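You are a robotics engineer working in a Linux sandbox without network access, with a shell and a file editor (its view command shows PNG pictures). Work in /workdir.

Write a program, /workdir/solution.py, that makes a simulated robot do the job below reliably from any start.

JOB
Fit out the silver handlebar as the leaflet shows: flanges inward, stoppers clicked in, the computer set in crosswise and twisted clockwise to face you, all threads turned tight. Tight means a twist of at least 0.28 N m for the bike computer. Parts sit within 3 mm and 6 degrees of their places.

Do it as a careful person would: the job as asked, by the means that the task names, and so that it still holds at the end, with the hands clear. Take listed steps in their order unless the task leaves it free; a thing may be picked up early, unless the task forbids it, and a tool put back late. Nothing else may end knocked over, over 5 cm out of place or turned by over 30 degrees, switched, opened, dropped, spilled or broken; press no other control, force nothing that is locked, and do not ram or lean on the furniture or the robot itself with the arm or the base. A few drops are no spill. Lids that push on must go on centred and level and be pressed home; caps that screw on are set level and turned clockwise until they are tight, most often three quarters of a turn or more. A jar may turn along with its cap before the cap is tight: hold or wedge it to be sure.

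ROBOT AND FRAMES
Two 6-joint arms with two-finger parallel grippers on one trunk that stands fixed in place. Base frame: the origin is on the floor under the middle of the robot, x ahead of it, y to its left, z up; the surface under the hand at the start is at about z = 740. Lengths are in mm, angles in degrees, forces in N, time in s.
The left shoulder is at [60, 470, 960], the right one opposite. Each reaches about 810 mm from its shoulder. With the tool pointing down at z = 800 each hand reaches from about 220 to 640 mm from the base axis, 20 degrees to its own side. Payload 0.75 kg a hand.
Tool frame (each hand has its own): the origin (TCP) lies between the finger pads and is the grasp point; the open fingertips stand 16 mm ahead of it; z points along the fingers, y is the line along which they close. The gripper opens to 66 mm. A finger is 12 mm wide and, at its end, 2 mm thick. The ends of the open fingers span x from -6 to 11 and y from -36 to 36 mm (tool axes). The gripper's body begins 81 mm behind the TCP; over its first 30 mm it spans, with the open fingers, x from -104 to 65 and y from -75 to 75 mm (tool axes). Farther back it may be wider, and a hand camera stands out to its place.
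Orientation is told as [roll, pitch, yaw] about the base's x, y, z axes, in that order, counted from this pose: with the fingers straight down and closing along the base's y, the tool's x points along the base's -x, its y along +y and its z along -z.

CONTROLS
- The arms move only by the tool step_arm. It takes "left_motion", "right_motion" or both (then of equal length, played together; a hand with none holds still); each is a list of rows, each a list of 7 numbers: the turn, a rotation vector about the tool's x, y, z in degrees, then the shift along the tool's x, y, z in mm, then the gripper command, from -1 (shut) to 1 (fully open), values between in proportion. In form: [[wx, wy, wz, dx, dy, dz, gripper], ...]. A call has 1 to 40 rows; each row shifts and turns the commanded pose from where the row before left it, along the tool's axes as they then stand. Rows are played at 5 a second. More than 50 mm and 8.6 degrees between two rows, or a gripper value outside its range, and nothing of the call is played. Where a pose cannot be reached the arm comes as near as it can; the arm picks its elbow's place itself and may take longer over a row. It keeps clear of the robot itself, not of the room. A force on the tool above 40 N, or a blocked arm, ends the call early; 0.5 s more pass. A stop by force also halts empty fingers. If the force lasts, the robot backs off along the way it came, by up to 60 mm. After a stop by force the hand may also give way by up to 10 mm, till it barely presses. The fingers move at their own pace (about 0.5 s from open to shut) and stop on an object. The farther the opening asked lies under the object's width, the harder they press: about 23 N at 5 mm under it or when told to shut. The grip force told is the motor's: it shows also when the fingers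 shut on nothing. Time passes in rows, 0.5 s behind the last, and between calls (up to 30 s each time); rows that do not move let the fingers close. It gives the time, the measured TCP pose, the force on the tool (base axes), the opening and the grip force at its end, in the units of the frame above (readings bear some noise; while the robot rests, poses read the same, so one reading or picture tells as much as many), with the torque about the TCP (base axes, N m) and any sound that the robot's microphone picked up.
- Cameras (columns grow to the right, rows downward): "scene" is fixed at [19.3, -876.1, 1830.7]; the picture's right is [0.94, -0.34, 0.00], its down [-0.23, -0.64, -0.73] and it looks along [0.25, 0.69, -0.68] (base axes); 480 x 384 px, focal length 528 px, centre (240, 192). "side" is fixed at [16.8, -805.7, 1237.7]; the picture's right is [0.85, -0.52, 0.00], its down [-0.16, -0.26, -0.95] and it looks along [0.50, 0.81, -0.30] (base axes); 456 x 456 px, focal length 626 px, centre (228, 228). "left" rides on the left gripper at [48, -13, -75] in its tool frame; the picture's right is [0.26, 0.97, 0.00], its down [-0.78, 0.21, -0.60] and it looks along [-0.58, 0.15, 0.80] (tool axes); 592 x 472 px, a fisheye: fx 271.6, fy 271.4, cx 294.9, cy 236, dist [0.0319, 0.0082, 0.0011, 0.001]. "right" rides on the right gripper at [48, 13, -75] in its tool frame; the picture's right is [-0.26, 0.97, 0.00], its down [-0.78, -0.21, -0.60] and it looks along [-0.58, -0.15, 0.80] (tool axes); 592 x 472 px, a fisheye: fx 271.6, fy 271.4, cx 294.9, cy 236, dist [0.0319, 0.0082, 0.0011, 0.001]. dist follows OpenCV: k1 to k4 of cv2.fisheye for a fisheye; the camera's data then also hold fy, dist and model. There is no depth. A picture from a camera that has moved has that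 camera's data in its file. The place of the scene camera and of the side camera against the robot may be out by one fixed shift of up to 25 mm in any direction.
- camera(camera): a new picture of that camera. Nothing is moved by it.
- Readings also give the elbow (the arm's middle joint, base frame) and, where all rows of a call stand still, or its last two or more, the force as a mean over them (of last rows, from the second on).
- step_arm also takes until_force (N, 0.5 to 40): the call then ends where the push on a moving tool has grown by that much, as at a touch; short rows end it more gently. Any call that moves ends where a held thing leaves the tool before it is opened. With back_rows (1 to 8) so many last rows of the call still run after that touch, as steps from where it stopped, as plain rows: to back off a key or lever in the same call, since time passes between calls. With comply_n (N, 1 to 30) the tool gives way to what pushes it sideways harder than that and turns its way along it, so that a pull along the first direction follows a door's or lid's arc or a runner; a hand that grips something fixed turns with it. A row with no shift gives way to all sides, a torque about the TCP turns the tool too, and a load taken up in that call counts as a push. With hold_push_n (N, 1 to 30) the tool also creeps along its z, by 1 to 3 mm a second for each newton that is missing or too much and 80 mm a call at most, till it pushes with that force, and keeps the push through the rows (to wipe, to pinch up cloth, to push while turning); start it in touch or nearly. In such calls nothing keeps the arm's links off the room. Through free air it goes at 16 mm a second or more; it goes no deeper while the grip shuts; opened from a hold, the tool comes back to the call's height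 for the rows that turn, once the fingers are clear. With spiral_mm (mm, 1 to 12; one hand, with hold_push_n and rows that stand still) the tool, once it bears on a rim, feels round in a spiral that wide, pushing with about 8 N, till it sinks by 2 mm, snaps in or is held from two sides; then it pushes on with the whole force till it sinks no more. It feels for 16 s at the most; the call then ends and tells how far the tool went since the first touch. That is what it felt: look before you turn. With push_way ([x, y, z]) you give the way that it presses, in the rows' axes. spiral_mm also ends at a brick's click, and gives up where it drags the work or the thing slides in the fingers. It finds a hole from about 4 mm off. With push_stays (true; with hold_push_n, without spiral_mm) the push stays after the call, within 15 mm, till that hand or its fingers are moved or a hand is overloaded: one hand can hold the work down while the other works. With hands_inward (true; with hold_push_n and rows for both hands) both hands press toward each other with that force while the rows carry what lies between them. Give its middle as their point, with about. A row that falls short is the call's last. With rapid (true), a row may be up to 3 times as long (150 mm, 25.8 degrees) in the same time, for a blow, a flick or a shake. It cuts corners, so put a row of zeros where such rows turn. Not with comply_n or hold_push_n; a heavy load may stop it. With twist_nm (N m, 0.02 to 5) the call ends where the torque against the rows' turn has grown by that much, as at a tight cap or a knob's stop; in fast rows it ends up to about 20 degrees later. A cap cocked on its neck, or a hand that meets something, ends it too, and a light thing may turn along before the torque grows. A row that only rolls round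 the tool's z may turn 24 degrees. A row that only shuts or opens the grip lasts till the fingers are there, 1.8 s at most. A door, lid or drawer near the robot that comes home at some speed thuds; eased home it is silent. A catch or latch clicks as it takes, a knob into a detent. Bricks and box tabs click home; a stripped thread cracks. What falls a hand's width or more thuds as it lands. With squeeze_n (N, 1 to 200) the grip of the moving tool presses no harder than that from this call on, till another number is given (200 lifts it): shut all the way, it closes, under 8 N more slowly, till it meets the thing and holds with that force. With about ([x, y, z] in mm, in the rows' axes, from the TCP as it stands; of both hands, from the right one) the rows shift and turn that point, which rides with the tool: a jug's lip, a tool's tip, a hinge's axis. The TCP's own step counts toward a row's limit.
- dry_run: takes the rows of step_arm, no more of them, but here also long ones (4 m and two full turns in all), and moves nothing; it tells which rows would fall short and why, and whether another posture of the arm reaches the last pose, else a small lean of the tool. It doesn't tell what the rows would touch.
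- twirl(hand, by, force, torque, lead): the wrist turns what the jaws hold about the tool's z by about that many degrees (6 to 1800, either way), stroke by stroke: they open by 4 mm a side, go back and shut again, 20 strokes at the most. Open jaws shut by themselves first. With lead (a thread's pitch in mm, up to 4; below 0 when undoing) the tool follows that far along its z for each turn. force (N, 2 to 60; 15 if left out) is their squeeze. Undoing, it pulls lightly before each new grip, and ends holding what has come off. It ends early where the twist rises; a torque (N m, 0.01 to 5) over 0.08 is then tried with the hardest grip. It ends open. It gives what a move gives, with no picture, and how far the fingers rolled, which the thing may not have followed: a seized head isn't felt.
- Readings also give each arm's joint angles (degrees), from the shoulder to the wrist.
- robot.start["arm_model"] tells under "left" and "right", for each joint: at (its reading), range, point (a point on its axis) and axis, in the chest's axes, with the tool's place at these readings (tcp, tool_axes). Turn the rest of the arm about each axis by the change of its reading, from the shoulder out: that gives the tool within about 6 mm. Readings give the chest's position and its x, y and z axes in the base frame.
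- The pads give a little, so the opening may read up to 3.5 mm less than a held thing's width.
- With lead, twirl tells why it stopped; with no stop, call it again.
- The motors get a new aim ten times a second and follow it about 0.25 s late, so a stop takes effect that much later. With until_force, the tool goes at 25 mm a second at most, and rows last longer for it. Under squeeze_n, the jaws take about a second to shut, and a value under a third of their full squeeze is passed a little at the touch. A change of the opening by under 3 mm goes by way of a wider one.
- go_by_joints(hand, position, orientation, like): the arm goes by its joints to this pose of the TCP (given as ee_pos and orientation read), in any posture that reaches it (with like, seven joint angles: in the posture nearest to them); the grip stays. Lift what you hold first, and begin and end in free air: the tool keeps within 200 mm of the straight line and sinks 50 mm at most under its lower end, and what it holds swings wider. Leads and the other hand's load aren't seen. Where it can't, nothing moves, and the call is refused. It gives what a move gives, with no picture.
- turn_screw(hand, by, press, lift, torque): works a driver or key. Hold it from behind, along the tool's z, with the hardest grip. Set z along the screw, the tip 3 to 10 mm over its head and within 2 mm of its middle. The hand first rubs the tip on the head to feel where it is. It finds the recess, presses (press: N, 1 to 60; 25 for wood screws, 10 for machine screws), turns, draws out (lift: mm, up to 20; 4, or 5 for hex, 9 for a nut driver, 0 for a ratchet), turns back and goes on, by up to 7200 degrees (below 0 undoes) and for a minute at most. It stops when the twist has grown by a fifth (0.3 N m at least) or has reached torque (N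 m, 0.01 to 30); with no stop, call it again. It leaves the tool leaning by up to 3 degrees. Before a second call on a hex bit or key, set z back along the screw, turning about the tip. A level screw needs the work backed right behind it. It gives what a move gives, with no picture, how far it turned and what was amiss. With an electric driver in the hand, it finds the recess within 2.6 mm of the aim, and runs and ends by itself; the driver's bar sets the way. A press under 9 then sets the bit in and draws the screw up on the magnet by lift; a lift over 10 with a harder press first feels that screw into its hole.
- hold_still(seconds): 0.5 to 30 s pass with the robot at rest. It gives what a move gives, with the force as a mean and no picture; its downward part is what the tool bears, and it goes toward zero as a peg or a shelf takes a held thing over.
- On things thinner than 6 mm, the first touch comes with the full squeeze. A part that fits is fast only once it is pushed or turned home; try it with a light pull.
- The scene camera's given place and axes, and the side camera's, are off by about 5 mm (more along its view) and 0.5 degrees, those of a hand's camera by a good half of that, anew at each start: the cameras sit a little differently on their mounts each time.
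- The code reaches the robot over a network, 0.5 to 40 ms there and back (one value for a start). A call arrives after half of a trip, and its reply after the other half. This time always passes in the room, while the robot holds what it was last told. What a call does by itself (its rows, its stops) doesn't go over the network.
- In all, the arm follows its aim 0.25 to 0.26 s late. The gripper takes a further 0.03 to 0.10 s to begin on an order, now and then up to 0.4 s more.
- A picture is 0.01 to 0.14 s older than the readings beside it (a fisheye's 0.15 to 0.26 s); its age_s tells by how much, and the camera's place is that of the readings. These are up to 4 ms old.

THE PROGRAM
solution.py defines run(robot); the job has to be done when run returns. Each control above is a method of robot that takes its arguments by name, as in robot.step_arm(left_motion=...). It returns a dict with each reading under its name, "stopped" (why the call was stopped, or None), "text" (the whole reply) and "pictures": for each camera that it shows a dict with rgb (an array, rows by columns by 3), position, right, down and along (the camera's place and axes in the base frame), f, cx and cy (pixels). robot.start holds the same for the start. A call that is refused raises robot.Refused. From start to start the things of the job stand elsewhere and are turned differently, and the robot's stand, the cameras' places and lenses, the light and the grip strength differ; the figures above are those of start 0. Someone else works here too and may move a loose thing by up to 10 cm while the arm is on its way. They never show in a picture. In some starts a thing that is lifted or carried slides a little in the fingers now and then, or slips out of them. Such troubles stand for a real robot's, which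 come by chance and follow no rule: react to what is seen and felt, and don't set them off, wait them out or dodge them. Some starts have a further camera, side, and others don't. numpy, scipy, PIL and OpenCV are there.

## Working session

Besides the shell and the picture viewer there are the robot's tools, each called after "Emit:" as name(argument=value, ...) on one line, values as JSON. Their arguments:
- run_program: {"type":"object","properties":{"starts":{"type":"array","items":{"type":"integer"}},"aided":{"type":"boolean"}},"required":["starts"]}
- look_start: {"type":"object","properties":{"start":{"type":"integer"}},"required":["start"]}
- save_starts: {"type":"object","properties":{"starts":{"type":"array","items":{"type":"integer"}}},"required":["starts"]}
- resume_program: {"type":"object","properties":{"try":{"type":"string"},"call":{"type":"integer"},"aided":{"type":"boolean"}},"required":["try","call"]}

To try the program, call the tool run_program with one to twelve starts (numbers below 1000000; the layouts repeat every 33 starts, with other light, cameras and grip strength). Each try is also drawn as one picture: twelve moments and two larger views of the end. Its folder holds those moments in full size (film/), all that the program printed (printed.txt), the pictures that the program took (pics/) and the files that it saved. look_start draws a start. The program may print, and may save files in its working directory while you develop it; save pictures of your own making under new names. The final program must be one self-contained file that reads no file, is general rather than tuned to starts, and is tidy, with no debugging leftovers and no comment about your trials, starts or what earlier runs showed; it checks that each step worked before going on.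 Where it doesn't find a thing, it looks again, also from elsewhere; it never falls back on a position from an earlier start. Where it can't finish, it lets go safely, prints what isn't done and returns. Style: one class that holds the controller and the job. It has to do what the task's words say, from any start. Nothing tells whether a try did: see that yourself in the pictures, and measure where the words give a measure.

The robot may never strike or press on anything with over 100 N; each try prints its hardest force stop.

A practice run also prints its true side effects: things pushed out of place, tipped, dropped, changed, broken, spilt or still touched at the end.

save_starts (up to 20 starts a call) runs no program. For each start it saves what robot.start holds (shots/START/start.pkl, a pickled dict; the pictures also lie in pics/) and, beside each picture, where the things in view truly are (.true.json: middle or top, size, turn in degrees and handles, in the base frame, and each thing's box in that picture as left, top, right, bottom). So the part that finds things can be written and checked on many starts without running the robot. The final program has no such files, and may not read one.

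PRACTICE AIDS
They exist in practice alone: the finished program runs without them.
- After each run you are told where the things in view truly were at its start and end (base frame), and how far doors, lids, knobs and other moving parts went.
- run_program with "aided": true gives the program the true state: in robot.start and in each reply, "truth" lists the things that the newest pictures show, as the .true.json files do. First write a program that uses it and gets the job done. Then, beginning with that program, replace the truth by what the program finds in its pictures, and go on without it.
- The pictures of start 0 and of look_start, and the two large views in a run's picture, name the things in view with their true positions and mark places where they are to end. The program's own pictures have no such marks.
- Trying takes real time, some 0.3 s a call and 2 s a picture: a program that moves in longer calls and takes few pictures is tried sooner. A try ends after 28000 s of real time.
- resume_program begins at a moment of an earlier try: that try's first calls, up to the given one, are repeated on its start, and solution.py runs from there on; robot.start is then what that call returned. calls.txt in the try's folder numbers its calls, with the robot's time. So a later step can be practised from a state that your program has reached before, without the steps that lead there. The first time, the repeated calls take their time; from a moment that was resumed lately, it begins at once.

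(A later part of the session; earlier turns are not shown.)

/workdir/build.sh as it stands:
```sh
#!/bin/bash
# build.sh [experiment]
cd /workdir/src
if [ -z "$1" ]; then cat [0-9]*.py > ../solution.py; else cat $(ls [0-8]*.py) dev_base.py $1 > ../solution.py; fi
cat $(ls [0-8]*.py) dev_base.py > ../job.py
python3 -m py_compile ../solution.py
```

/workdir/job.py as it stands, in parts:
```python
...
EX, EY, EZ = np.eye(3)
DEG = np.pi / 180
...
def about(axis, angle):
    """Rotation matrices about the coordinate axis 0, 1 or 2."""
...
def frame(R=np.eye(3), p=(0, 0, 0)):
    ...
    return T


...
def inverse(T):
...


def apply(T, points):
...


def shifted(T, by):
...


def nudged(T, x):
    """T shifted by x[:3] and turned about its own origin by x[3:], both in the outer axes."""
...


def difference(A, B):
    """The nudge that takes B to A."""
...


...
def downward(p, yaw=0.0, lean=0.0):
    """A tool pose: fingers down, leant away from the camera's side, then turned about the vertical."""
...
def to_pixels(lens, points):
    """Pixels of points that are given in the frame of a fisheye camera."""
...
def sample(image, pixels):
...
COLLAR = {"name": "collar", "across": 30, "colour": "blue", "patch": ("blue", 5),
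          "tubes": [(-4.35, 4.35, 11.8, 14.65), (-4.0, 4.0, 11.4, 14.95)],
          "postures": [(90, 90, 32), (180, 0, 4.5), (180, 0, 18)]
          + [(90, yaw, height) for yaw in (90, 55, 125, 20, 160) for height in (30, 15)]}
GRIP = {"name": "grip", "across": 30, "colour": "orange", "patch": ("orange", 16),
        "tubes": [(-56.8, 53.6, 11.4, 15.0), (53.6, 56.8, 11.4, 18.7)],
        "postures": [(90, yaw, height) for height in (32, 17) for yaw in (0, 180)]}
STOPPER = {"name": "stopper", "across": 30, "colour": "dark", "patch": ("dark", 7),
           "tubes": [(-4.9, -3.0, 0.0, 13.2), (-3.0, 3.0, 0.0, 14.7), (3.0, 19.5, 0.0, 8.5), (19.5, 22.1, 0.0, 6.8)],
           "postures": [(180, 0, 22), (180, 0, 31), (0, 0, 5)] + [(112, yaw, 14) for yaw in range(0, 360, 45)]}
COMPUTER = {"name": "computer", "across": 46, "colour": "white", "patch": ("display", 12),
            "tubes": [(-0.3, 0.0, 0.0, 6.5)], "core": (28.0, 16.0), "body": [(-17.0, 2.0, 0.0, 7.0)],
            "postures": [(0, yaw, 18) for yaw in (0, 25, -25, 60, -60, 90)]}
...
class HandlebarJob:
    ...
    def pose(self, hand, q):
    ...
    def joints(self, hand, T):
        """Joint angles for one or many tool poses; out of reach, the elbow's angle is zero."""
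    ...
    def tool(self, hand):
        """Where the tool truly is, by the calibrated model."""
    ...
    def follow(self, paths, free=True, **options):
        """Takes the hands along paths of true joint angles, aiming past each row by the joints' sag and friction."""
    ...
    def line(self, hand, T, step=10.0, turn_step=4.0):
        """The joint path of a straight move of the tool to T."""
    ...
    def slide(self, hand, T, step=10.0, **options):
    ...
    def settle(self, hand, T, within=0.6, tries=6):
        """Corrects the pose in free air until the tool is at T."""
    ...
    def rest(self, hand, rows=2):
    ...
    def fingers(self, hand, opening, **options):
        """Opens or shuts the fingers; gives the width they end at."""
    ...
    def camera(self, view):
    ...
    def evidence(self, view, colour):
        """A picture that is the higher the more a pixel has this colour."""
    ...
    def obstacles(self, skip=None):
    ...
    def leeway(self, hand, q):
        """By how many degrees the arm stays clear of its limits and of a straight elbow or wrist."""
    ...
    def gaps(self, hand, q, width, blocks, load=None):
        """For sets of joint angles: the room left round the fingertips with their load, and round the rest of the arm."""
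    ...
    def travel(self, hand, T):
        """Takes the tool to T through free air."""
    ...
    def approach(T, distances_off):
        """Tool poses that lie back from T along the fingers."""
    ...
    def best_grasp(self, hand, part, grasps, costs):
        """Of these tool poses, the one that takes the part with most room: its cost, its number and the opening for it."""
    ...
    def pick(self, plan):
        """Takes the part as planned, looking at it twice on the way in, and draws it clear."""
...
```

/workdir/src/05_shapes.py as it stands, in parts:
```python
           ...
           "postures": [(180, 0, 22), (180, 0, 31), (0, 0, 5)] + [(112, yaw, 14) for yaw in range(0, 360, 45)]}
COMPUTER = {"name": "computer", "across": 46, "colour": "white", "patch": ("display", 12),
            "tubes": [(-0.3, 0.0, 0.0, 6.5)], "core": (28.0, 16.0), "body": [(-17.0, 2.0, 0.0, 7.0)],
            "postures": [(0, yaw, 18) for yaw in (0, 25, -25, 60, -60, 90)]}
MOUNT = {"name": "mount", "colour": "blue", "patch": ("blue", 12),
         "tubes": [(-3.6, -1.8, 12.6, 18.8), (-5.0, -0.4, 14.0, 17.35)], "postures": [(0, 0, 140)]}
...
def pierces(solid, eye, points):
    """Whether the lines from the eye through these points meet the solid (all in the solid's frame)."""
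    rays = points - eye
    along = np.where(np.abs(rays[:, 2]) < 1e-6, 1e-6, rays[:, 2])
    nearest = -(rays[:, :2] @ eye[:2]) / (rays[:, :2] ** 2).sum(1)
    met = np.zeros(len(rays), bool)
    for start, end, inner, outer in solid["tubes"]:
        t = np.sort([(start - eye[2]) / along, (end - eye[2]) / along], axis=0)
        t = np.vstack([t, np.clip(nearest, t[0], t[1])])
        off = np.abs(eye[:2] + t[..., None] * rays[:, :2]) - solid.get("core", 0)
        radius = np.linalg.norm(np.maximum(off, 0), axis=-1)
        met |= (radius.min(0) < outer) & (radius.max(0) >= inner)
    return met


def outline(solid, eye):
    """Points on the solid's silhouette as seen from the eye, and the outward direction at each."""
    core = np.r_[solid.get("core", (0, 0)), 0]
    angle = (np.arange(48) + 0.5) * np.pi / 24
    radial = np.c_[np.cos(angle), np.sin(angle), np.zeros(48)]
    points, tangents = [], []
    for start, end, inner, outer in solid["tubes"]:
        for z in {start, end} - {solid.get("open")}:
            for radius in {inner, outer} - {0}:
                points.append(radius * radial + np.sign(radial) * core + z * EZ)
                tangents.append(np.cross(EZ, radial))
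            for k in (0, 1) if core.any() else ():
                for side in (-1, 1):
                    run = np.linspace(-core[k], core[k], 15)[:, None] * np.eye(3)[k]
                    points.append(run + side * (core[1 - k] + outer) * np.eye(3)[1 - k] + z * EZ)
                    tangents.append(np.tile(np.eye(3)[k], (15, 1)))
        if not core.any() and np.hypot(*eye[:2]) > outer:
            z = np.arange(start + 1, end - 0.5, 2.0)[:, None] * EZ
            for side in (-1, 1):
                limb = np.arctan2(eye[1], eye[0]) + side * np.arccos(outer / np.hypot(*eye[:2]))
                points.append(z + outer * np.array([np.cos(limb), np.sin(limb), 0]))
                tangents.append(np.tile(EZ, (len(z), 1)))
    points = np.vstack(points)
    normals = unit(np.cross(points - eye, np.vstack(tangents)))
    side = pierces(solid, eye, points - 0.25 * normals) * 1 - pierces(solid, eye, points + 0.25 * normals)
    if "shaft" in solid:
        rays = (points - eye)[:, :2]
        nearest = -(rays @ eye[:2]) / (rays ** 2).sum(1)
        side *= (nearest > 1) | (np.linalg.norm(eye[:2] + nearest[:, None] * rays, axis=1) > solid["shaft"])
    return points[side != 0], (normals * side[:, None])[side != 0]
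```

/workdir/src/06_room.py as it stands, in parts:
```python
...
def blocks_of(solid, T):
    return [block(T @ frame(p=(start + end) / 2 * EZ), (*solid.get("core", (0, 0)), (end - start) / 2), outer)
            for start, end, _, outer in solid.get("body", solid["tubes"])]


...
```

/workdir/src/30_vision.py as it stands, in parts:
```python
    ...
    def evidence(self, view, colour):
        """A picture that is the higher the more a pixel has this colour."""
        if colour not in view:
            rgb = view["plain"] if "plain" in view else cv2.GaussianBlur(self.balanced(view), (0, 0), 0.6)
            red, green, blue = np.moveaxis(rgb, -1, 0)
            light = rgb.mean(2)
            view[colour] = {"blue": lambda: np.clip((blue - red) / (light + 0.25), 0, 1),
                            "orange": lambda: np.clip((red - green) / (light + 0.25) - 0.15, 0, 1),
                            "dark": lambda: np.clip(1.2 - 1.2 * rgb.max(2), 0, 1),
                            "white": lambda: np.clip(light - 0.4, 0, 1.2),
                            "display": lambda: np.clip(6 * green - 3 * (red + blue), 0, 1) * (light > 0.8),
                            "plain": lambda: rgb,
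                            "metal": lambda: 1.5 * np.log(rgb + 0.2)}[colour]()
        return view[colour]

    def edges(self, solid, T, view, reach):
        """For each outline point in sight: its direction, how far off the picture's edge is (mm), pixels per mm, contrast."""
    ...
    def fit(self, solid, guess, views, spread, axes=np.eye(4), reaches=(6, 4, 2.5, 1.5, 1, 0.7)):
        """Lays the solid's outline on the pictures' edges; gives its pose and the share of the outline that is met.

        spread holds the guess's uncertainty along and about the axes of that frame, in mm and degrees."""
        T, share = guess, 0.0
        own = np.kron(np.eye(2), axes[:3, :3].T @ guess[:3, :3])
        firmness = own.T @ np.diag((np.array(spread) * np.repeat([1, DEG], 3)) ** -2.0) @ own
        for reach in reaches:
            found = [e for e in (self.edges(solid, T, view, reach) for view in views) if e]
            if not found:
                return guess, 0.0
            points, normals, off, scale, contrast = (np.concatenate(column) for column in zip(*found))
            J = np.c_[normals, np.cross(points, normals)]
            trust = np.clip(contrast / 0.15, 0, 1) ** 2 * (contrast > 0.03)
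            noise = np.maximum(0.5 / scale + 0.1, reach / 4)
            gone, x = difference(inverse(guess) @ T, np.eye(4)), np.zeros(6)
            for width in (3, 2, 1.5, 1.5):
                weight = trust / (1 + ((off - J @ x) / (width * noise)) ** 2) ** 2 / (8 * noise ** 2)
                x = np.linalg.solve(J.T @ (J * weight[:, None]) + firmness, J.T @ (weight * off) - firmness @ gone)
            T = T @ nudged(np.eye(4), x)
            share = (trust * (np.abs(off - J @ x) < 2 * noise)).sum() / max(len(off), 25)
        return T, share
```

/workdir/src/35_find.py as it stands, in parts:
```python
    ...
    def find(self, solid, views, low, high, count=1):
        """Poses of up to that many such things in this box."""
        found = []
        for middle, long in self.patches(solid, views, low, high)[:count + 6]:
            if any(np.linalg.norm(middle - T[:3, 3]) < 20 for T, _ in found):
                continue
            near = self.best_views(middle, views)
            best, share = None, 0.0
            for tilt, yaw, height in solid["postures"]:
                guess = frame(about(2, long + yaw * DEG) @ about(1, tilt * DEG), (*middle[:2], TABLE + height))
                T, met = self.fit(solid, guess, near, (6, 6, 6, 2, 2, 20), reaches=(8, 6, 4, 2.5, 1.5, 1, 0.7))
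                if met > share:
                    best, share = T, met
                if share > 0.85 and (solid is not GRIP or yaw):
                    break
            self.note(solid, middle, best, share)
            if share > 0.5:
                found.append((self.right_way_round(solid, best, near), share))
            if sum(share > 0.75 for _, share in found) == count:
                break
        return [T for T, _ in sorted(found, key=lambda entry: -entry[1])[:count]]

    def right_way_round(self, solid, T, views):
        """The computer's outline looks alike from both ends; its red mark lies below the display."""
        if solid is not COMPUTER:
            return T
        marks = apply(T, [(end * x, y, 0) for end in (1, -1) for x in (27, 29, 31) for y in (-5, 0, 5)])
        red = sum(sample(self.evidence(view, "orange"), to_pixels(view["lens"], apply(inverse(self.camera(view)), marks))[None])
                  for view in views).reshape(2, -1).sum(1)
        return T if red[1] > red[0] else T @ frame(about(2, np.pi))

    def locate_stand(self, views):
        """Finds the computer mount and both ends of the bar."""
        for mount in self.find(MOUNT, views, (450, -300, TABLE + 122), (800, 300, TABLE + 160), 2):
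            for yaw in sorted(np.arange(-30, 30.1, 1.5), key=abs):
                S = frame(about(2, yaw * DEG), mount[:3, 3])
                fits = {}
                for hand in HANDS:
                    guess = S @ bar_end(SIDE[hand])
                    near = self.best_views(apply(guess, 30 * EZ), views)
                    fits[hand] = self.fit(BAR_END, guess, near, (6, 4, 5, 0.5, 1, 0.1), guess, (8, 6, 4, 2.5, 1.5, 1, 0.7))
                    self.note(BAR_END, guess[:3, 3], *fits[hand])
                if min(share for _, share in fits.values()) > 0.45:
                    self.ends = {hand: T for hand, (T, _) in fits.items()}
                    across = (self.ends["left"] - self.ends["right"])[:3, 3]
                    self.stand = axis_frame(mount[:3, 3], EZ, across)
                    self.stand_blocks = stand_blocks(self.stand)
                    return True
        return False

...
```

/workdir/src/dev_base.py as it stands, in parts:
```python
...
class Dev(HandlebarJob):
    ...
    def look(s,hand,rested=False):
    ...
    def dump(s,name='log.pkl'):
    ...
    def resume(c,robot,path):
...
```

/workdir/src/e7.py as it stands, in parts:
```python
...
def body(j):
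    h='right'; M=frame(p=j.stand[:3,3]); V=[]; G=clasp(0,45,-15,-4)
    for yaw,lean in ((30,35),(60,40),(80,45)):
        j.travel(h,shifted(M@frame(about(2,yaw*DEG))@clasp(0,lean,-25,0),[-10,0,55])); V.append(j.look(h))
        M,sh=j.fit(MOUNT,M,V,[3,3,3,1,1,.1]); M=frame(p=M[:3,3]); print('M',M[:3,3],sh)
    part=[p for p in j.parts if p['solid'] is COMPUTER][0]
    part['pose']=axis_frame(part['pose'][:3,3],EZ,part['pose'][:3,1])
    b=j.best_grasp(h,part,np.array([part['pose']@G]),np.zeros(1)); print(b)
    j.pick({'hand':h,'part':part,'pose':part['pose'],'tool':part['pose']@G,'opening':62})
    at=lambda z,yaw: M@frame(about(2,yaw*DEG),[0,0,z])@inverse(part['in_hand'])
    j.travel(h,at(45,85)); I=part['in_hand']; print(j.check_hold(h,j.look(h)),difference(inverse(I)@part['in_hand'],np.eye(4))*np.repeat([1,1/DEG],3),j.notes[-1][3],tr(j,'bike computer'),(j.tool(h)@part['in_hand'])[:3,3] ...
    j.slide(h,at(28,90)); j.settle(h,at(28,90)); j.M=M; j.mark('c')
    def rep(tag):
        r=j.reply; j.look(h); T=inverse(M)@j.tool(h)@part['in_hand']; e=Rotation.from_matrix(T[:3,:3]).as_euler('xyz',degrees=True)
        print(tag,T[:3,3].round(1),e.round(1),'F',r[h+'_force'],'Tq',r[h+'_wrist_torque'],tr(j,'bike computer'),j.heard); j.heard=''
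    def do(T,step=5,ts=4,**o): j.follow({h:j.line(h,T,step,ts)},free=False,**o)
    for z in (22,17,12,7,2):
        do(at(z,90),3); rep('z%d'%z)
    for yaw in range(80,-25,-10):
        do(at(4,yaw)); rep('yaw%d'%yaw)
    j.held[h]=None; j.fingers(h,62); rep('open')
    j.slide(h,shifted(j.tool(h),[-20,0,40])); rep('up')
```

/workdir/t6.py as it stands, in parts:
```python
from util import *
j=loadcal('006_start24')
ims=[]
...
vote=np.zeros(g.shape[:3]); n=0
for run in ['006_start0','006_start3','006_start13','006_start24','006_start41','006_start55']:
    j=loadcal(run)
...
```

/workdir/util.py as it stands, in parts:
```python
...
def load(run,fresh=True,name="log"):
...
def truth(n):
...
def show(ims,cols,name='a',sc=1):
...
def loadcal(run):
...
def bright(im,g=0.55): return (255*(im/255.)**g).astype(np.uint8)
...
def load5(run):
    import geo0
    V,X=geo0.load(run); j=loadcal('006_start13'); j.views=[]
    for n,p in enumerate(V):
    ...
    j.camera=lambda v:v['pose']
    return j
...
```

```bash
cd /workdir && cat >> src/50_pick.py <<'E'
    def set_down(self, hand, pose, opening):
        """Lays the held part on the table in this pose."""
        part = self.held[hand]
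        T = pose @ inverse(part["in_hand"])
        self.travel(hand, self.approach(shifted(T, 10 * EZ), [50])[0])
        self.slide(hand, shifted(T, 10 * EZ))
        self.slide(hand, shifted(T, -2 * EZ), 3, free=False)
        part["pose"], self.held[hand] = self.tool(hand) @ part["in_hand"], None
        self.fingers(hand, opening)
        self.slide(hand, self.approach(self.tool(hand), [60])[0])

E
cat > t9.py <<'E'
from util import *
j=load('016_start28',False,'cal')
for p in j.parts: p['solid']={s['name']:s for s in (COLLAR,GRIP,STOPPER,COMPUTER)}[p['solid']['name']]
c=[p for p in j.parts if p['solid']['name']=='computer'][0]
def clasp(flip,lean,x,z): return downward((x,0,z),flip,lean)@frame(p=(-3.5,0,-6))
h='right'
for pos in ((330,-40),(350,-50),(330,0),(330,40),(370,-60)):
  for yaw in (20,30,90,100):
    P=frame(about(2,yaw*DEG),(*pos,758))
    q=j.joints(h,j.approach(P@clasp(0,45,-15,-4),(0,30,70))); lw=j.leeway(h,q); tips,body=j.gaps(h,q,56,j.obstacles(c))
    print(pos,yaw,lw,tips,body,(q[0]/DEG).round())
E
./build.sh e7.py; python3 t9.py
```

```text
(330, -40) 20 [18.92 20.32 22.58] [ 4.01 25.23 51.13] [  6.62  -8.04 -21.1 ] [ 72.  50.  98. -89.  34. 131.]
(330, -40) 30 [12.78 13.64 14.95] [ 4.01 25.23 38.94] [ 14.34   2.31 -11.5 ] [  69.   48.  102. -106.   28.  138.]
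(330, -40) 90 [15.23 16.33 18.07] [ 4.01 25.23 25.19] [-11.03  -1.77  27.97] [  45.   49.  100.   98.   30. -135.]
(330, -40) 100 [21.84 23.45 26.03] [ 4.01 22.61 20.6 ] [-1.15  5.35 26.06] [  43.   51.   95.   83.   37. -129.]
(350, -50) 20 [17.21 18.49 20.55] [ 4.01 25.23 34.85] [12.71 11.96 -7.82] [ 69.  50.  98. -92.  32. 132.]
(350, -50) 30 [11.27 12.02 13.08] [ 4.01 19.76 24.72] [3.6  9.06 1.49] [  66.   48.  103. -111.   26.  140.]
(350, -50) 90 [16.71 17.95 19.94] [-1.33 17.3  18.53] [ 1.14  2.67 26.08] [  42.   50.   99.   94.   32. -132.]
(350, -50) 100 [23.65 25.38 28.14] [-2.57 14.96 21.79] [ 1.41  7.69 23.74] [  40.   52.   93.   79.   39. -127.]
(330, 0) 20 [20.44 21.99 24.43] [ 4.01 25.23 51.14] [  6.62  -8.04 -21.1 ] [ 74.  54.  88. -79.  35. 121.]
(330, 0) 30 [12.83 13.97 15.72] [ 4.01 25.23 51.67] [ 14.34   2.31 -11.5 ] [ 71.  52.  93. -94.  28. 126.]
(330, 0) 90 [12.64 13.77 15.49] [ 4.01 25.23 48.69] [ 6.85  3.18 28.73] [  49.   52.   93.   94.   28. -126.]
(330, 0) 100 [20.23 21.76 24.19] [ 4.01 22.76 44.76] [10.62 13.83 34.64] [  47.   54.   88.   80.   35. -121.]
(330, 40) 20 [17.91 22.39 26.89] [-6.71 14.33 51.14] [  6.62  -8.04 -21.1 ] [ 75.  59.  77. -71.  38. 111.]
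(330, 40) 30 [14.07 15.3  17.22] [-3.7  17.25 51.67] [ 14.34   2.31 -11.5 ] [ 73.  56.  83. -82.  29. 114.]
(330, 40) 90 [10.51 11.61 13.28] [ 4.01 25.23 44.97] [ 7.91 13.51 32.84] [  53.   56.   85.   87.   26. -116.]
(330, 40) 100 [19.11 20.52 22.76] [ 4.01 22.9  31.17] [-2.88 -2.69 12.42] [  50.   58.   79.   75.   34. -112.]
(370, -60) 20 [15.52 16.69 18.54] [ 4.01 17.58 23.26] [2.65 7.37 8.2 ] [ 66.  50.  99. -96.  31. 132.]
(370, -60) 30 [ 9.75 10.4  11.22] [ 4.01 17.9  19.1 ] [ 3.23  5.68 19.85] [  62.   48.  103. -115.   25.  142.]
(370, -60) 90 [18.28 19.65 21.86] [-3.67 16.87 24.65] [ 1.66  9.24 24.43] [  39.   51.   96.   89.   33. -130.]
(370, -60) 100 [23.93 27.38 30.29] [-6.63 19.45 33.26] [ 6.8  16.37  2.99] [  37.   53.   91.   76.   41. -126.]
```

```bash
cd /workdir && python3 - <<'E'
p='src/e7.py'; s=open(p).read()
s=s.replace("""    b=j.best_grasp(h,part,np.array([part['pose']@G]),np.zeros(1)); print(b)
""","""    j.pick({'hand':h,'part':part,'pose':part['pose'],'tool':part['pose']@clasp(0,0,0,-4),'opening':62})
    j.set_down(h,frame(about(2,98*DEG),(330,0,758)),62)
    b=j.best_grasp(h,part,np.array([part['pose']@G]),np.zeros(1)); print(b)
""")
open(p,'w').write(s)
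E
./build.sh e7.py
```

```text
(no output)
```

Emit:
resume_program(try="016_start28", call=41, aided=true)

```text
start 28: the program ran to its end; ended at 135 s after 102 calls; force stops 0; side effects: none; picture: runs/018_start28/film.png
truly, at the start (base frame, mm): lock collar middle [284.0, 338.0, 772.0], turned -173.0 degrees; lock collar middle [310.0, 152.0, 772.0], turned 8.0 degrees; flanged grip middle [297.0, 245.0, 772.0], turned 4.0 degrees; lock collar middle [308.0, -142.0, 772.0], turned -173.0 degrees; lock collar middle [336.0, -328.0, 772.0], turned 8.0 degrees; flanged grip middle [322.0, -235.0, 772.0], turned 4.0 degrees; bar end stopper middle [418.0, 36.0, 761.0], turned -66.0 degrees; bar end stopper middle [423.0, -390.0, 753.0], turned 61.0 degrees; bike computer middle [313.0, -51.0, 750.0], turned -35.0 degrees; left grip rest middle [302.0, 208.0, 756.0], turned -82.0 degrees; right grip rest middle [327.0, -272.0, 756.0], turned -81.0 degrees; handlebar leaflet middle [654.0, 18.0, 873.0], turned -102.0 degrees
truly, at the end (base frame, mm): lock collar middle [284.0, 338.0, 772.0], turned -173.0 degrees; lock collar middle [310.0, 152.0, 772.0], turned 8.0 degrees; flanged grip middle [297.0, 245.0, 772.0], turned 4.0 degrees; lock collar middle [308.0, -142.0, 772.0], turned -173.0 degrees; lock collar middle [336.0, -328.0, 772.0], turned 8.0 degrees; flanged grip middle [322.0, -235.0, 772.0], turned 4.0 degrees; bar end stopper middle [418.0, 36.0, 761.0], turned -66.0 degrees; bar end stopper middle [423.0, -390.0, 753.0], turned 61.0 degrees; bike computer middle [568.0, -15.0, 888.0], turned -42.0 degrees; handlebar leaflet middle [654.0, 18.0, 873.0], turned -102.0 degrees; cassette lockring middle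 [298.0, 672.0, 765.0], turned -90.0 degrees; left grip rest middle [302.0, 208.0, 756.0], turned -82.0 degrees; sprocket spacer middle [380.0, 692.0, 767.0], turned -90.0 degrees; right grip rest middle [327.0, -272.0, 756.0], turned -81.0 degrees; eleven tooth sprocket middle [298.0, 757.0, 766.0], turned -90.0 degrees; sprocket spacer middle [380.0, 764.0, 767.0], turned -90.0 degrees
 F [-0.9, -3.3, 1.4] w 62.1
(np.float64(9.357713988490914), np.int64(0), 62)
  at #76 [ 0.51  0.92  0.82  0.25  0.13 -0.33] F [-1.1, -0.8, 1.2] w 61.7
True [0.29 0.22 1.42 1.12 1.5  2.47] 0.56465274 ([569.0, -16.0, 922.0], -5.0, 0) [570.11 -14.88 933.13]
MARK c call 89 t 97.9
z22 [-0.2 -0.2 19.7] [-0.  -0.  89.8] F [4.1, 2.7, -0.5] Tq [-0.07, 0.03, 0.01] ([568.0, -15.0, 891.0], -3.0, 1) 
z17 [-0.2 -0.2 19.9] [-0.  -0.1 89.9] F [-8.1, -4.4, -0.4] Tq [-0.05, 0.04, 0.03] ([568.0, -15.0, 891.0], -3.0, 1) 
z12 [ 0.3 -0.1 16.7] [-0.2 -0.3 89.8] F [-0.1, -0.4, 2.3] Tq [-0.18, 0.3, 0.02] ([568.0, -15.0, 888.0], -3.0, 0) 
z7 [ 0.4  0.  16.7] [-0.2 -0.4 89.9] F [-2.4, -2.5, 4.7] Tq [-0.28, 0.29, 0.03] ([568.0, -15.0, 888.0], -2.0, 0) 
z2 [ 0.6 -0.1 16.6] [-0.3 -1.2 90.1] F [-0.6, -4.4, 11.2] Tq [-0.32, 0.29, 0.1] ([568.0, -15.0, 888.0], -2.0, 0) 
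yaw80 [ 0.7 -0.1 16.6] [-0.2 -0.8 80.6] F [-1.5, -2.9, 5.2] Tq [0.11, 0.01, 0.22] ([568.0, -15.0, 888.0], -12.0, 0) 
yaw70 [ 0.5 -0.  16.4] [-0.3 -0.7 70.3] F [-2.0, -3.9, 4.9] Tq [0.2, 0.03, 0.16] ([568.0, -15.0, 888.0], -22.0, 0) 
yaw60 [ 0.9  0.1 16.2] [-0.3 -0.7 60.1] F [-3.1, -4.7, 5.8] Tq [0.1, 0.0, 0.13] ([568.0, -15.0, 888.0], -32.0, 0) 
yaw50 [ 1.3  0.1 16.1] [-0.2 -0.8 50.3] F [-8.4, -9.0, 11.7] Tq [-0.16, 0.18, 0.12] ([568.0, -15.0, 888.0], -42.0, 0) 
yaw40 [ 1.   0.4 15.9] [-0.2 -1.  40.2] F [-11.4, -10.3, 7.9] Tq [-0.14, 0.22, 0.02] ([568.0, -15.0, 887.0], -52.0, 0) 
yaw30 [ 0.8  0.4 16. ] [-0.1 -1.  30.1] F [-9.0, -9.7, 6.3] Tq [0.1, -0.02, 0.03] ([568.0, -15.0, 887.0], -63.0, 0) 
yaw20 [ 0.8  0.4 15.6] [-0.  -1.4 19.9] F [-7.7, -10.0, 6.9] Tq [-0.17, 0.2, 0.13] ([568.0, -15.0, 887.0], -73.0, 0) 
yaw10 [ 1.   0.1 15.4] [-0.  -1.1 10.1] F [-9.4, -9.8, 4.0] Tq [0.24, -0.22, 0.24] ([568.0, -15.0, 887.0], -83.0, 0) 
yaw0 [ 1.   0.  15.3] [ 0.  -1.   0.3] F [-8.3, -10.2, 3.7] Tq [-0.04, -0.2, 0.3] ([568.0, -15.0, 887.0], -92.0, 0) 
yaw-10 [ 3.4 -1.7 15.1] [-0.8 -1.5 -7.9] F [1.8, -3.0, 2.7] Tq [-0.1, 0.1, 1.52] ([568.0, -15.0, 887.0], -93.0, 0) 
  STOPPED 136 stopped in row 1 (right hand): the held thing left the tool; the commanded pose is now the measured one
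yaw-20 [-29.6  -8.1   3.5] [  0.5  -0.5 -17.9] F [9.1, 9.1, 0.6] Tq [0.16, -0.3, 0.9] ([568.0, -15.0, 888.0], -42.0, 0) 
open [-31.9   0.3   7.8] [  1.3  -1.  -16.5] F [5.1, 4.6, 0.1] Tq [0.08, 0.01, 0.28] ([568.0, -15.0, 888.0], -42.0, 0) 
up [-52.5  -0.7  46. ] [  1.2  -0.9 -16.8] F [5.0, 8.0, -0.5] Tq [0.04, 0.04, 0.02] ([568.0, -15.0, 888.0], -42.0, 0)
```

```bash
cd /workdir && cat >> src/dev_base.py <<'E'
def relink(j):
    for p in j.parts: p['solid']={s['name']:s for s in (COLLAR,GRIP,STOPPER,COMPUTER)}[p['solid']['name']]
    return j
def tr(j,name):
    t=[t for t in j.views[-1]['truth'] or [] if t['name']==name]; return (t[0]['centre'],t[0]['yaw'],t[0]['tilt']) if t else None
E
cat > src/e8.py <<'E'
def run(robot):
    j=relink(Dev.resume(robot,'018_start28/c'))
    try: body(j)
    finally: j.dump()
def body(j):
    h='right'; M=j.M; part=j.held[h]; part['in_hand']=part['in_hand']@frame(about(2,-2.3*DEG))
    j.rest(h)
    at=lambda z,yaw: M@frame(about(2,yaw*DEG),[0,0,z])@inverse(part['in_hand'])
    def rep(tag):
        r=j.reply; j.look(h); T=inverse(M)@j.tool(h)@part['in_hand']; e=Rotation.from_matrix(T[:3,:3]).as_euler('xyz',degrees=True)
        print(tag,T[:3,3].round(1),e.round(1),'F',r[h+'_force'],'Tq',r[h+'_wrist_torque'],tr(j,'bike computer'),j.heard); j.heard=''
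    def do(T,step=5,ts=4,**o): j.follow({h:j.line(h,T,step,ts)},free=False,**o)
    for psi in (75,55):
        j.slide(h,at(28,psi)); j.settle(h,at(28,psi))
        do(at(8,psi),3); rep('in %d'%psi)
        do(at(8,psi-25)); rep('turned')
        do(at(27,psi-25)); rep('pull')
        do(at(8,psi-25)); do(at(8,5)); rep('5'); do(at(8,-2)); rep('-2'); do(at(8,-6)); rep('-6')
        do(at(12,psi+5)); rep('back'); do(at(30,psi+5)); rep('pull')
E
./build.sh e8.py
```

```text
(no output)
```

Emit:
resume_program(try="018_start28", call=89, aided=true)

```text
start 28: the program ran to its end; ended at 158 s after 61 calls; force stops 0; side effects: hb computer is still touched; picture: runs/019_start28/film.png
truly, at the start (base frame, mm): lock collar middle [284.0, 338.0, 772.0], turned -173.0 degrees; lock collar middle [310.0, 152.0, 772.0], turned 8.0 degrees; flanged grip middle [297.0, 245.0, 772.0], turned 4.0 degrees; lock collar middle [308.0, -142.0, 772.0], turned -173.0 degrees; lock collar middle [336.0, -328.0, 772.0], turned 8.0 degrees; flanged grip middle [322.0, -235.0, 772.0], turned 4.0 degrees; bar end stopper middle [418.0, 36.0, 761.0], turned -66.0 degrees; bar end stopper middle [423.0, -390.0, 753.0], turned 61.0 degrees; bike computer middle [313.0, -51.0, 750.0], turned -35.0 degrees; left grip rest middle [302.0, 208.0, 756.0], turned -82.0 degrees; right grip rest middle [327.0, -272.0, 756.0], turned -81.0 degrees; handlebar leaflet middle [654.0, 18.0, 873.0], turned -102.0 degrees
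truly, at the end (base frame, mm): lock collar middle [284.0, 338.0, 772.0], turned -173.0 degrees; lock collar middle [310.0, 152.0, 772.0], turned 8.0 degrees; flanged grip middle [297.0, 245.0, 772.0], turned 4.0 degrees; lock collar middle [308.0, -142.0, 772.0], turned -173.0 degrees; lock collar middle [336.0, -328.0, 772.0], turned 8.0 degrees; flanged grip middle [322.0, -235.0, 772.0], turned 4.0 degrees; bar end stopper middle [418.0, 36.0, 761.0], turned -66.0 degrees; bar end stopper middle [423.0, -390.0, 753.0], turned 61.0 degrees; bike computer middle [567.0, -15.0, 899.0], turned -30.0 degrees; handlebar leaflet middle [654.0, 18.0, 873.0], turned -102.0 degrees; cassette lockring middle [298.0, 672.0, 765.0], turned -90.0 degrees; sprocket spacer middle [380.0, 692.0, 767.0], turned -90.0 degrees; right grip rest middle [327.0, -272.0, 756.0], turned -81.0 degrees; eleven tooth sprocket middle [298.0, 757.0, 766.0], turned -90.0 degrees; left grip rest middle [302.0, 208.0, 756.0], turned -82.0 degrees; sprocket spacer middle [380.0, 764.0, 767.0], turned -90.0 degrees
in 75 [ 1.7  1.8 18.5] [-0.4 -1.3 74.9] F [1.1, -0.4, 6.1] Tq [0.08, 0.09, 0.01] ([570.0, -10.0, 891.0], -16.0, 1) 
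turned [ 1.7  2.5 18.9] [-0.1 -1.6 50.3] F [4.9, 4.2, 2.3] Tq [0.06, 0.02, 0.01] ([571.0, -10.0, 891.0], -40.0, 0) 
pull [-0.3 -0.5 22.7] [-0.   0.4 49.9] F [-0.3, -0.2, -3.2] Tq [-0.02, -0.07, 0.02] ([569.0, -14.0, 894.0], -41.0, 1) 
5 [ 1.   2.4 18.5] [ 0.5 -1.1  5.3] F [-3.3, -3.0, 0.9] Tq [0.09, 0.01, 0.07] ([571.0, -12.0, 891.0], -86.0, 0) 
-2 [ 1.1  1.3 18.8] [ 0.6 -1.  -1.5] F [-4.5, -6.2, 2.2] Tq [0.01, -0.05, 0.04] ([571.0, -14.0, 891.0], -92.0, 0) 
-6 [ 1.8 -0.  18.7] [ 0.4 -1.1 -5.9] F [-3.4, -7.8, 2.1] Tq [0.01, -0.12, 0.02] ([572.0, -15.0, 891.0], -97.0, 0) 
back [ 1.1  0.4 19.1] [-0.6 -0.8 80.1] F [-5.5, -3.7, 1.6] Tq [-0.02, -0.08, -0.05] ([570.0, -12.0, 891.0], -11.0, 1) 
pull [ 0.7 -1.6 26.5] [-0.   0.3 79.8] F [-0.7, -0.2, -3.8] Tq [0.03, -0.08, -0.01] ([569.0, -14.0, 898.0], -11.0, 1) 
in 55 [ 0.  -0.9 16. ] [-0.1 -0.6 54.9] F [-4.6, -3.0, 4.3] Tq [-0.13, 0.09, -0.01] ([568.0, -15.0, 888.0], -36.0, 0) 
turned [-0.4 -0.2 15.9] [ 0.1 -0.6 30.1] F [-5.9, -6.8, 3.4] Tq [-0.13, 0.11, 0.06] ([568.0, -15.0, 888.0], -60.0, 0) 
pull [-1.1 -0.3 16.4] [-0.   0.4 30.5] F [12.2, 10.3, -18.2] Tq [0.23, -0.22, 0.07] ([568.0, -15.0, 888.0], -60.0, 0) 
5 [-0.2 -0.  15.4] [ 0.2 -0.4  5.2] F [-5.3, -7.4, 1.0] Tq [0.1, -0.27, 0.08] ([568.0, -15.0, 887.0], -85.0, 0) 
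-2 [-0.2 -0.1 15. ] [ 0.2 -0.4 -1.9] F [-7.0, -8.2, -0.2] Tq [0.1, -0.16, 0.08] ([568.0, -15.0, 887.0], -93.0, 0) 
-6 [-0.2  0.1 15. ] [ 0.2 -0.4 -5.7] F [-6.1, -7.9, 0.3] Tq [0.12, -0.14, 0.07] ([568.0, -15.0, 887.0], -96.0, 0) 
back [-0.3 -1.1 16.5] [-0.1 -0.2 59.7] F [-5.1, -2.7, -0.2] Tq [-0.01, -0.03, -0.06] ([568.0, -15.0, 888.0], -31.0, 0) 
pull [-0.6 -0.2 27.3] [ 0.3  0.3 60.1] F [0.1, -0.1, -3.3] Tq [0.02, -0.06, 0.0] ([567.0, -15.0, 899.0], -30.0, 1)
```

```bash
cd /workdir && cat > t9.py <<'E'
from util import *
j=relink(load('018_start28',False))
print([(v['n'],v['call']) for v in j.views[20:]])
show([bright(j.views[k]['rgb'],.7) for k in (24,25,26,27,31,38,43,45)],3,'a',0.9)
E
./build.sh e8.py; python3 t9.py
```

```text
[(20, 44), (21, 47), (22, 50), (23, 53), (24, 56), (25, 69), (26, 72), (27, 82), (28, 92), (29, 95), (30, 98), (31, 101), (32, 104), (33, 107), (34, 110), (35, 113), (36, 116), (37, 119), (38, 122), (39, 125), (40, 128), (41, 131), (42, 134), (43, 137), (44, 140), (45, 143)]
```

View /workdir/view/a.png

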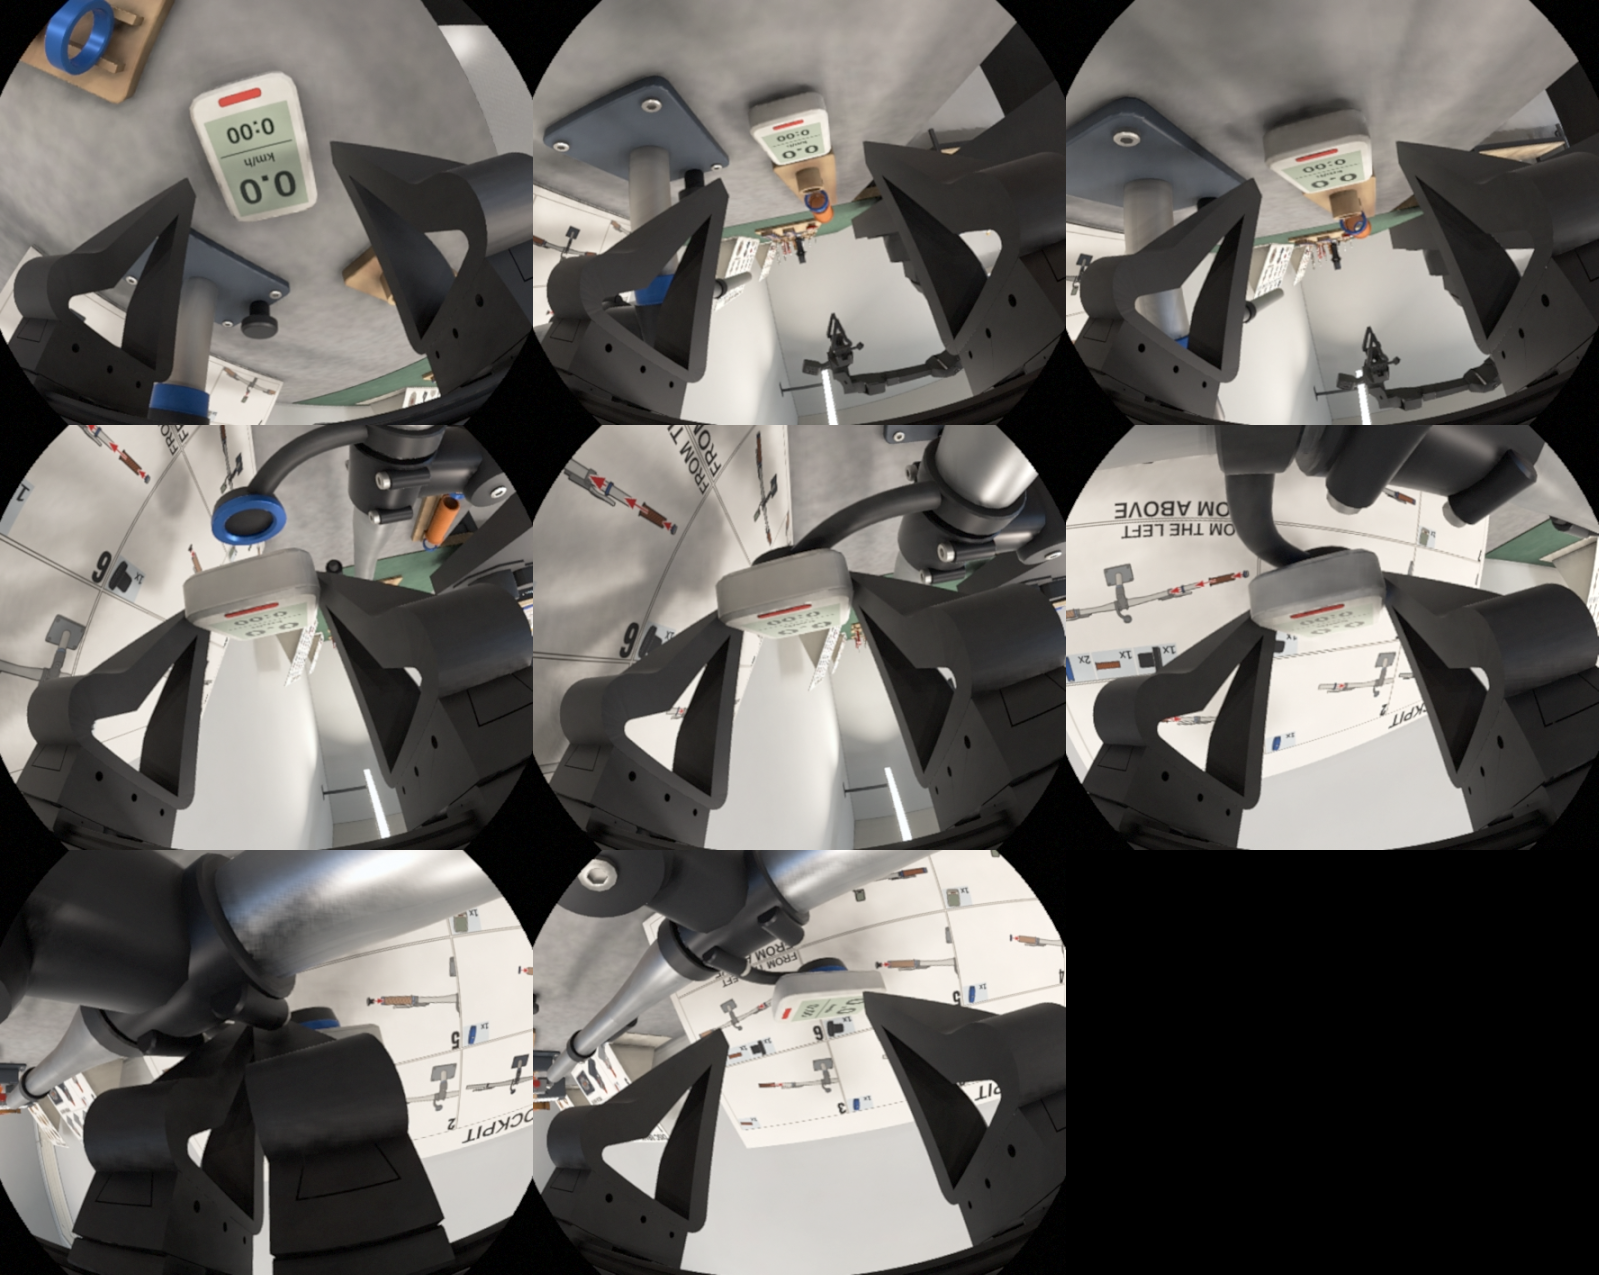

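```bash
cd /workdir && cat > t9.py <<'E'
from util import *
j=relink(load('018_start28',False))
# rectify top face in several views at the true pose
ims=[]
for k,c,y in ((23,(313,-51,760),55),(24,(313,-51,760),55),(25,None,None),(45,(568,-15,898),48)):
    v=j.views[k]; t=[t for t in v['truth'] if t['name']=='bike computer'][0]; print(t)
    T=frame(about(2,(t['yaw']+90)*DEG),np.array(t['centre'])+[0,0,10])
    g=np.stack(np.meshgrid(np.linspace(30,-30,360),np.linspace(42,-42,504)),-1)
    P=np.stack([g[...,1],g[...,0],0*g[...,0]],-1)
    px=to_pixels(v['lens'],apply(inverse(j.camera(v))@T,P))
    im=sample(v['rgb'],px).copy(); 
    for x in range(-40,41,10): cv2.line(im,(0,int((42-x)*6)),(8,int((42-x)*6)),(255,0,0))
    for x in range(-30,31,10): cv2.line(im,(int((30-x)*6),0),(int((30-x)*6),8),(255,0,0))
    ims.append(im)
    ims.append((255*np.clip(sample(j.evidence(v,'display'),px),0,1)).astype(np.uint8))
show(ims,4)
E
python3 t9.py
```

```text
{'name': 'bike computer', 'centre': [313.0, -51.0, 750.0], 'size': [46.0, 70.0, 20.0], 'yaw': -35.0, 'tilt': 0, 'foot_top_z': [740.0, 760.0]}
{'name': 'bike computer', 'centre': [313.0, -51.0, 750.0], 'size': [46.0, 70.0, 20.0], 'yaw': -35.0, 'tilt': 0, 'foot_top_z': [740.0, 760.0]}
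{'name': 'bike computer', 'centre': [328.0, 0.0, 750.0], 'size': [46.0, 70.0, 20.0], 'yaw': 8.0, 'tilt': 0, 'foot_top_z': [740.0, 760.0]}
{'name': 'bike computer', 'centre': [568.0, -15.0, 888.0], 'size': [46.0, 70.0, 20.0], 'yaw': -42.0, 'tilt': 0, 'foot_top_z': [878.0, 898.0]}
```

View /workdir/view/a.png

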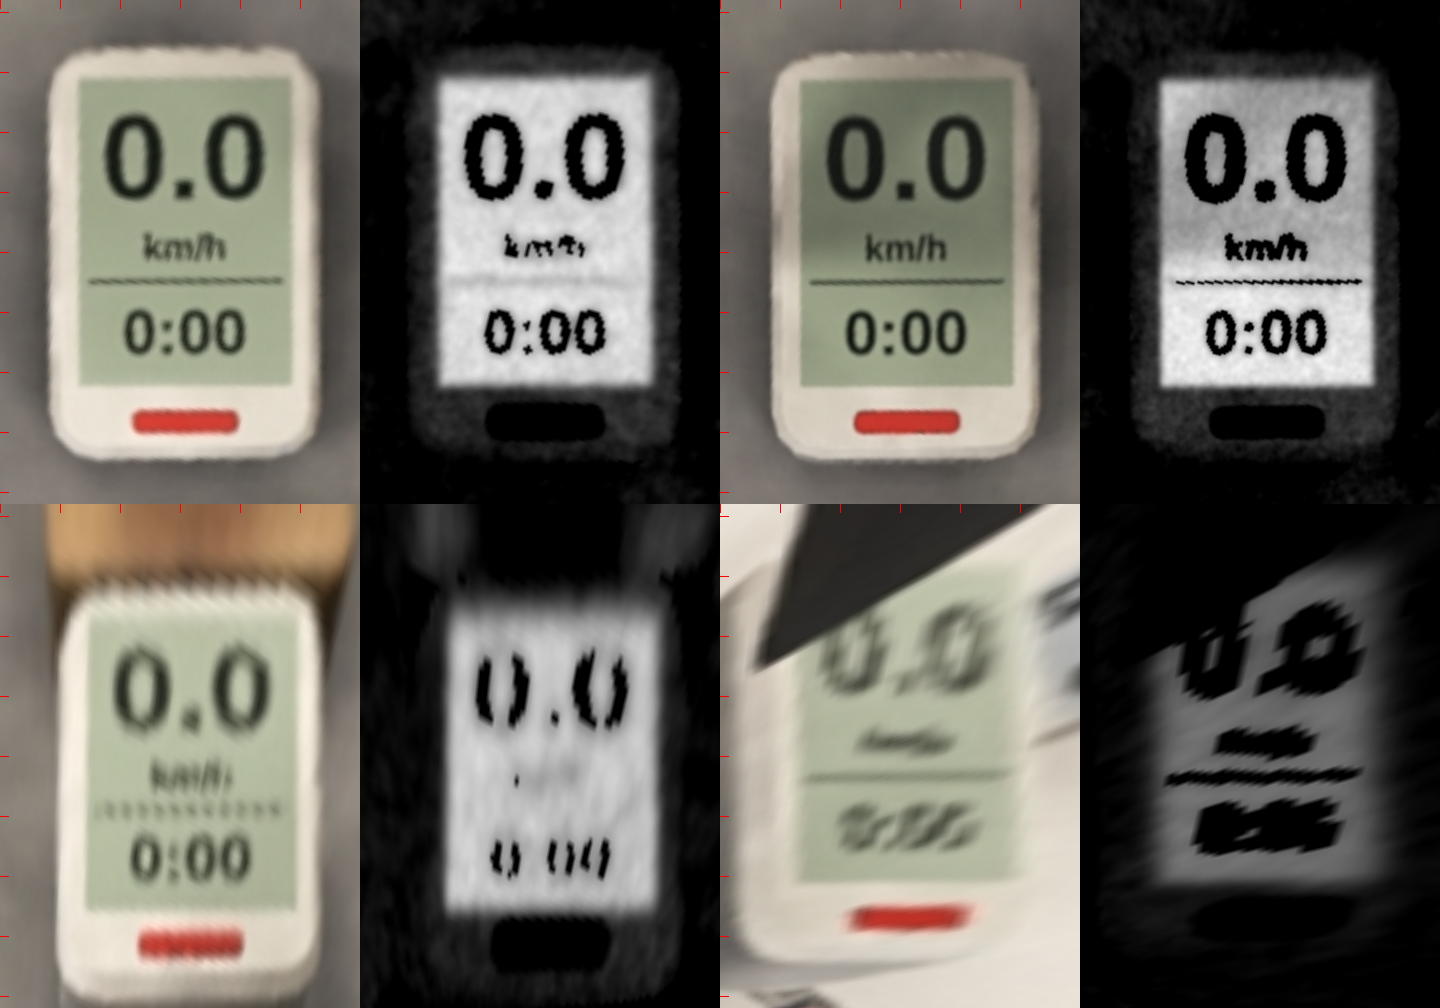

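```bash
cd /workdir && python3 - <<'E'
p='src/05_shapes.py'; s=open(p).read()
a=s.index('COMPUTER = {'); b=s.index('MOUNT = {')
s=s[:a]+'''COMPUTER = {"name": "computer", "across": 46, "patch": ("display", 12), "tubes": [(-16.0, 0.0, 0.0, 7.0)], "core": (28.0, 16.0),
            "marks": [{"colour": "green", "tubes": [(-0.1, 0.0, 0.0, 0.3)], "core": (25.6, 17.6), "middle": (3.9, 0, 0)},
                      {"colour": "orange", "tubes": [(-0.1, 0.0, 0.0, 0.3)], "core": (1.7, 8.2), "middle": (-28.0, 0, 0)}],
            "postures": [(0, yaw + flip, 20) for yaw in (0, 25, -25, 60, -60, 90) for flip in (0, 180)]}
'''+s[b:]
s=s.replace("""            for radius in {inner, outer} - {0}:
""","""            for radius in (radius for radius in (inner, outer) if radius > 1):
""")
s=s.replace("""run = np.linspace(-core[k], core[k], 15)[:, None] * np.eye(3)[k]""","""run = np.arange(1.2 - core[k], core[k] - 1, 1.5)[:, None] * np.eye(3)[k]""")
s=s.replace("tangents.append(np.tile(np.eye(3)[k], (15, 1)))","tangents.append(np.tile(np.eye(3)[k], (len(run), 1)))")
s=s.replace("""    core = np.r_[solid.get("core", (0, 0)), 0]
    angle""","""    core, middle = np.r_[solid.get("core", (0, 0)), 0], solid.get("middle", 0)
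    eye = eye - middle
    angle""")
s=s.replace("    return points[side != 0], (normals","    return points[side != 0] + middle, (normals")
s=s.replace("points.append(radius * radial + np.sign(radial) * core + z * EZ)","points.append(radius * radial + z * EZ)")
open(p,'w').write(s)
p='src/06_room.py'; s=open(p).read()
s=s.replace('solid.get("body", solid["tubes"])','solid["tubes"]')
open(p,'w').write(s)
p='src/30_vision.py'; s=open(p).read()
s=s.replace("""                            "white": lambda: np.clip(light - 0.4, 0, 1.2),
""","""                            "green": lambda: np.clip((8 * green - 4 * (red + blue)) / (light + 0.25), 0, 1),
""")
s=s.replace("found = [e for e in (self.edges(solid, T, view, reach) for view in views) if e]","""found = [e for e in (self.edges(shape, T, view, reach) for shape in solid.get("marks", [solid]) for view in views) if e]""")
open(p,'w').write(s)
p='src/35_find.py'; s=open(p).read()
a=s.index('    def right_way_round'); b=s.index('    def locate_stand')
s=s[:a]+s[b:]
s=s.replace("found.append((self.right_way_round(solid, best, near), share))","found.append((best, share))")
s=s.replace("if share > 0.85 and (solid is not GRIP or yaw):","if share > 0.85 and (solid not in (GRIP, COMPUTER) or yaw > 90):")
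open(p,'w').write(s)
E
./build.sh e8.py; cat > t9.py <<'E'
from util import *
def rel(T,t):
    P=frame(about(2,(t['yaw']+90)*DEG),np.array(t['centre'])+[0,0,10]); return difference(T,P)*np.repeat([1,1/DEG],3)
for run in ('006_start0','006_start13','006_start24','006_start3','006_start41','006_start55','016_start22','016_start26','016_start28'):
    j=loadcal(run) if run<'01' else load(run,False,'cal')
    if run<'01': j.locate_stand(j.views)
    y=j.stand[1,3]; j.notes=[]
    F=j.find(COMPUTER,j.views,(195,y-520,748),(660,y+520,782),1)
    t=[t for t in truth(int(run.split('start')[1])) if t['name']=='bike computer'][0]
    print(run,[rel(T,t) for T in F],[round(float(n[3]),2) for n in j.notes])
j=relink(load('018_start28',False))
for k in (23,24,25,26,27,31,38,44,45):
    v=j.views[k]; t=[t for t in v['truth'] if t['name']=='bike computer'][0]
    P=frame(about(2,(t['yaw']+90)*DEG),np.array(t['centre'])+[0,0,10])
    T,sh=j.fit(COMPUTER,nudged(P,np.r_[1.5,-1,0,0,0,3*DEG]),[v],(4,4,1,1,1,6))
    print(k,rel(T,t),sh)
E
python3 t9.py
```

```text
006_start0 [array([-4.94, -0.98,  0.15,  0.8 ,  2.01, -0.1 ])] [0.94]
006_start13 [array([-2.3 , -1.47, -1.57, -0.8 ,  1.67, -0.41])] [0.98]
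006_start24 [array([ 2.12, -2.68, -0.61, -2.96, -0.62, -0.25])] [0.99]
006_start3 [array([-3.92,  6.92, -0.21, -0.8 , -0.31,  0.92])] [0.9]
006_start41 [array([ 7.84,  1.39, -0.22,  0.14, -0.24, -0.26])] [1.0]
006_start55 [array([ 1.97, -1.84, -0.47,  0.64,  1.43, -0.55])] [0.97]
016_start22 [array([ 2.21, -2.21, -0.4 ,  0.55,  1.65, -0.56])] [0.94]
016_start26 [array([ 2.96, -0.89,  0.04, -0.08, -0.02, -0.31])] [1.0]
016_start28 [array([ 1.66, -0.1 , -0.2 , -0.44, -0.87,  0.08])] [0.99]
23 [ 0.6  -0.82 -0.41 -0.31  0.09  0.08] 1.0
24 [ 0.78 -1.02 -0.5  -0.4  -0.03  0.08] 1.0
25 [ 2.6  -2.64 -0.98 -1.36 -0.38 -0.57] 0.9848485
26 [ 2.45 -1.53 -0.98 -0.01  0.13 -0.32] 0.9126107
27 [ 0.51 -0.17  1.1  -0.7  -0.12 -0.28] 0.9113561
31 [ 0.79 -1.2   1.28 -0.64 -0.39 -0.92] 0.90387493
38 [-1.01  0.36  1.62 -0.37  0.18  0.46] 0.857916
44 [ 0.81  0.45  0.71 -0.47 -1.23  1.34] 0.4985974
45 [ 0.81  0.27  0.16 -0.04  0.2   0.67] 0.9882483
```

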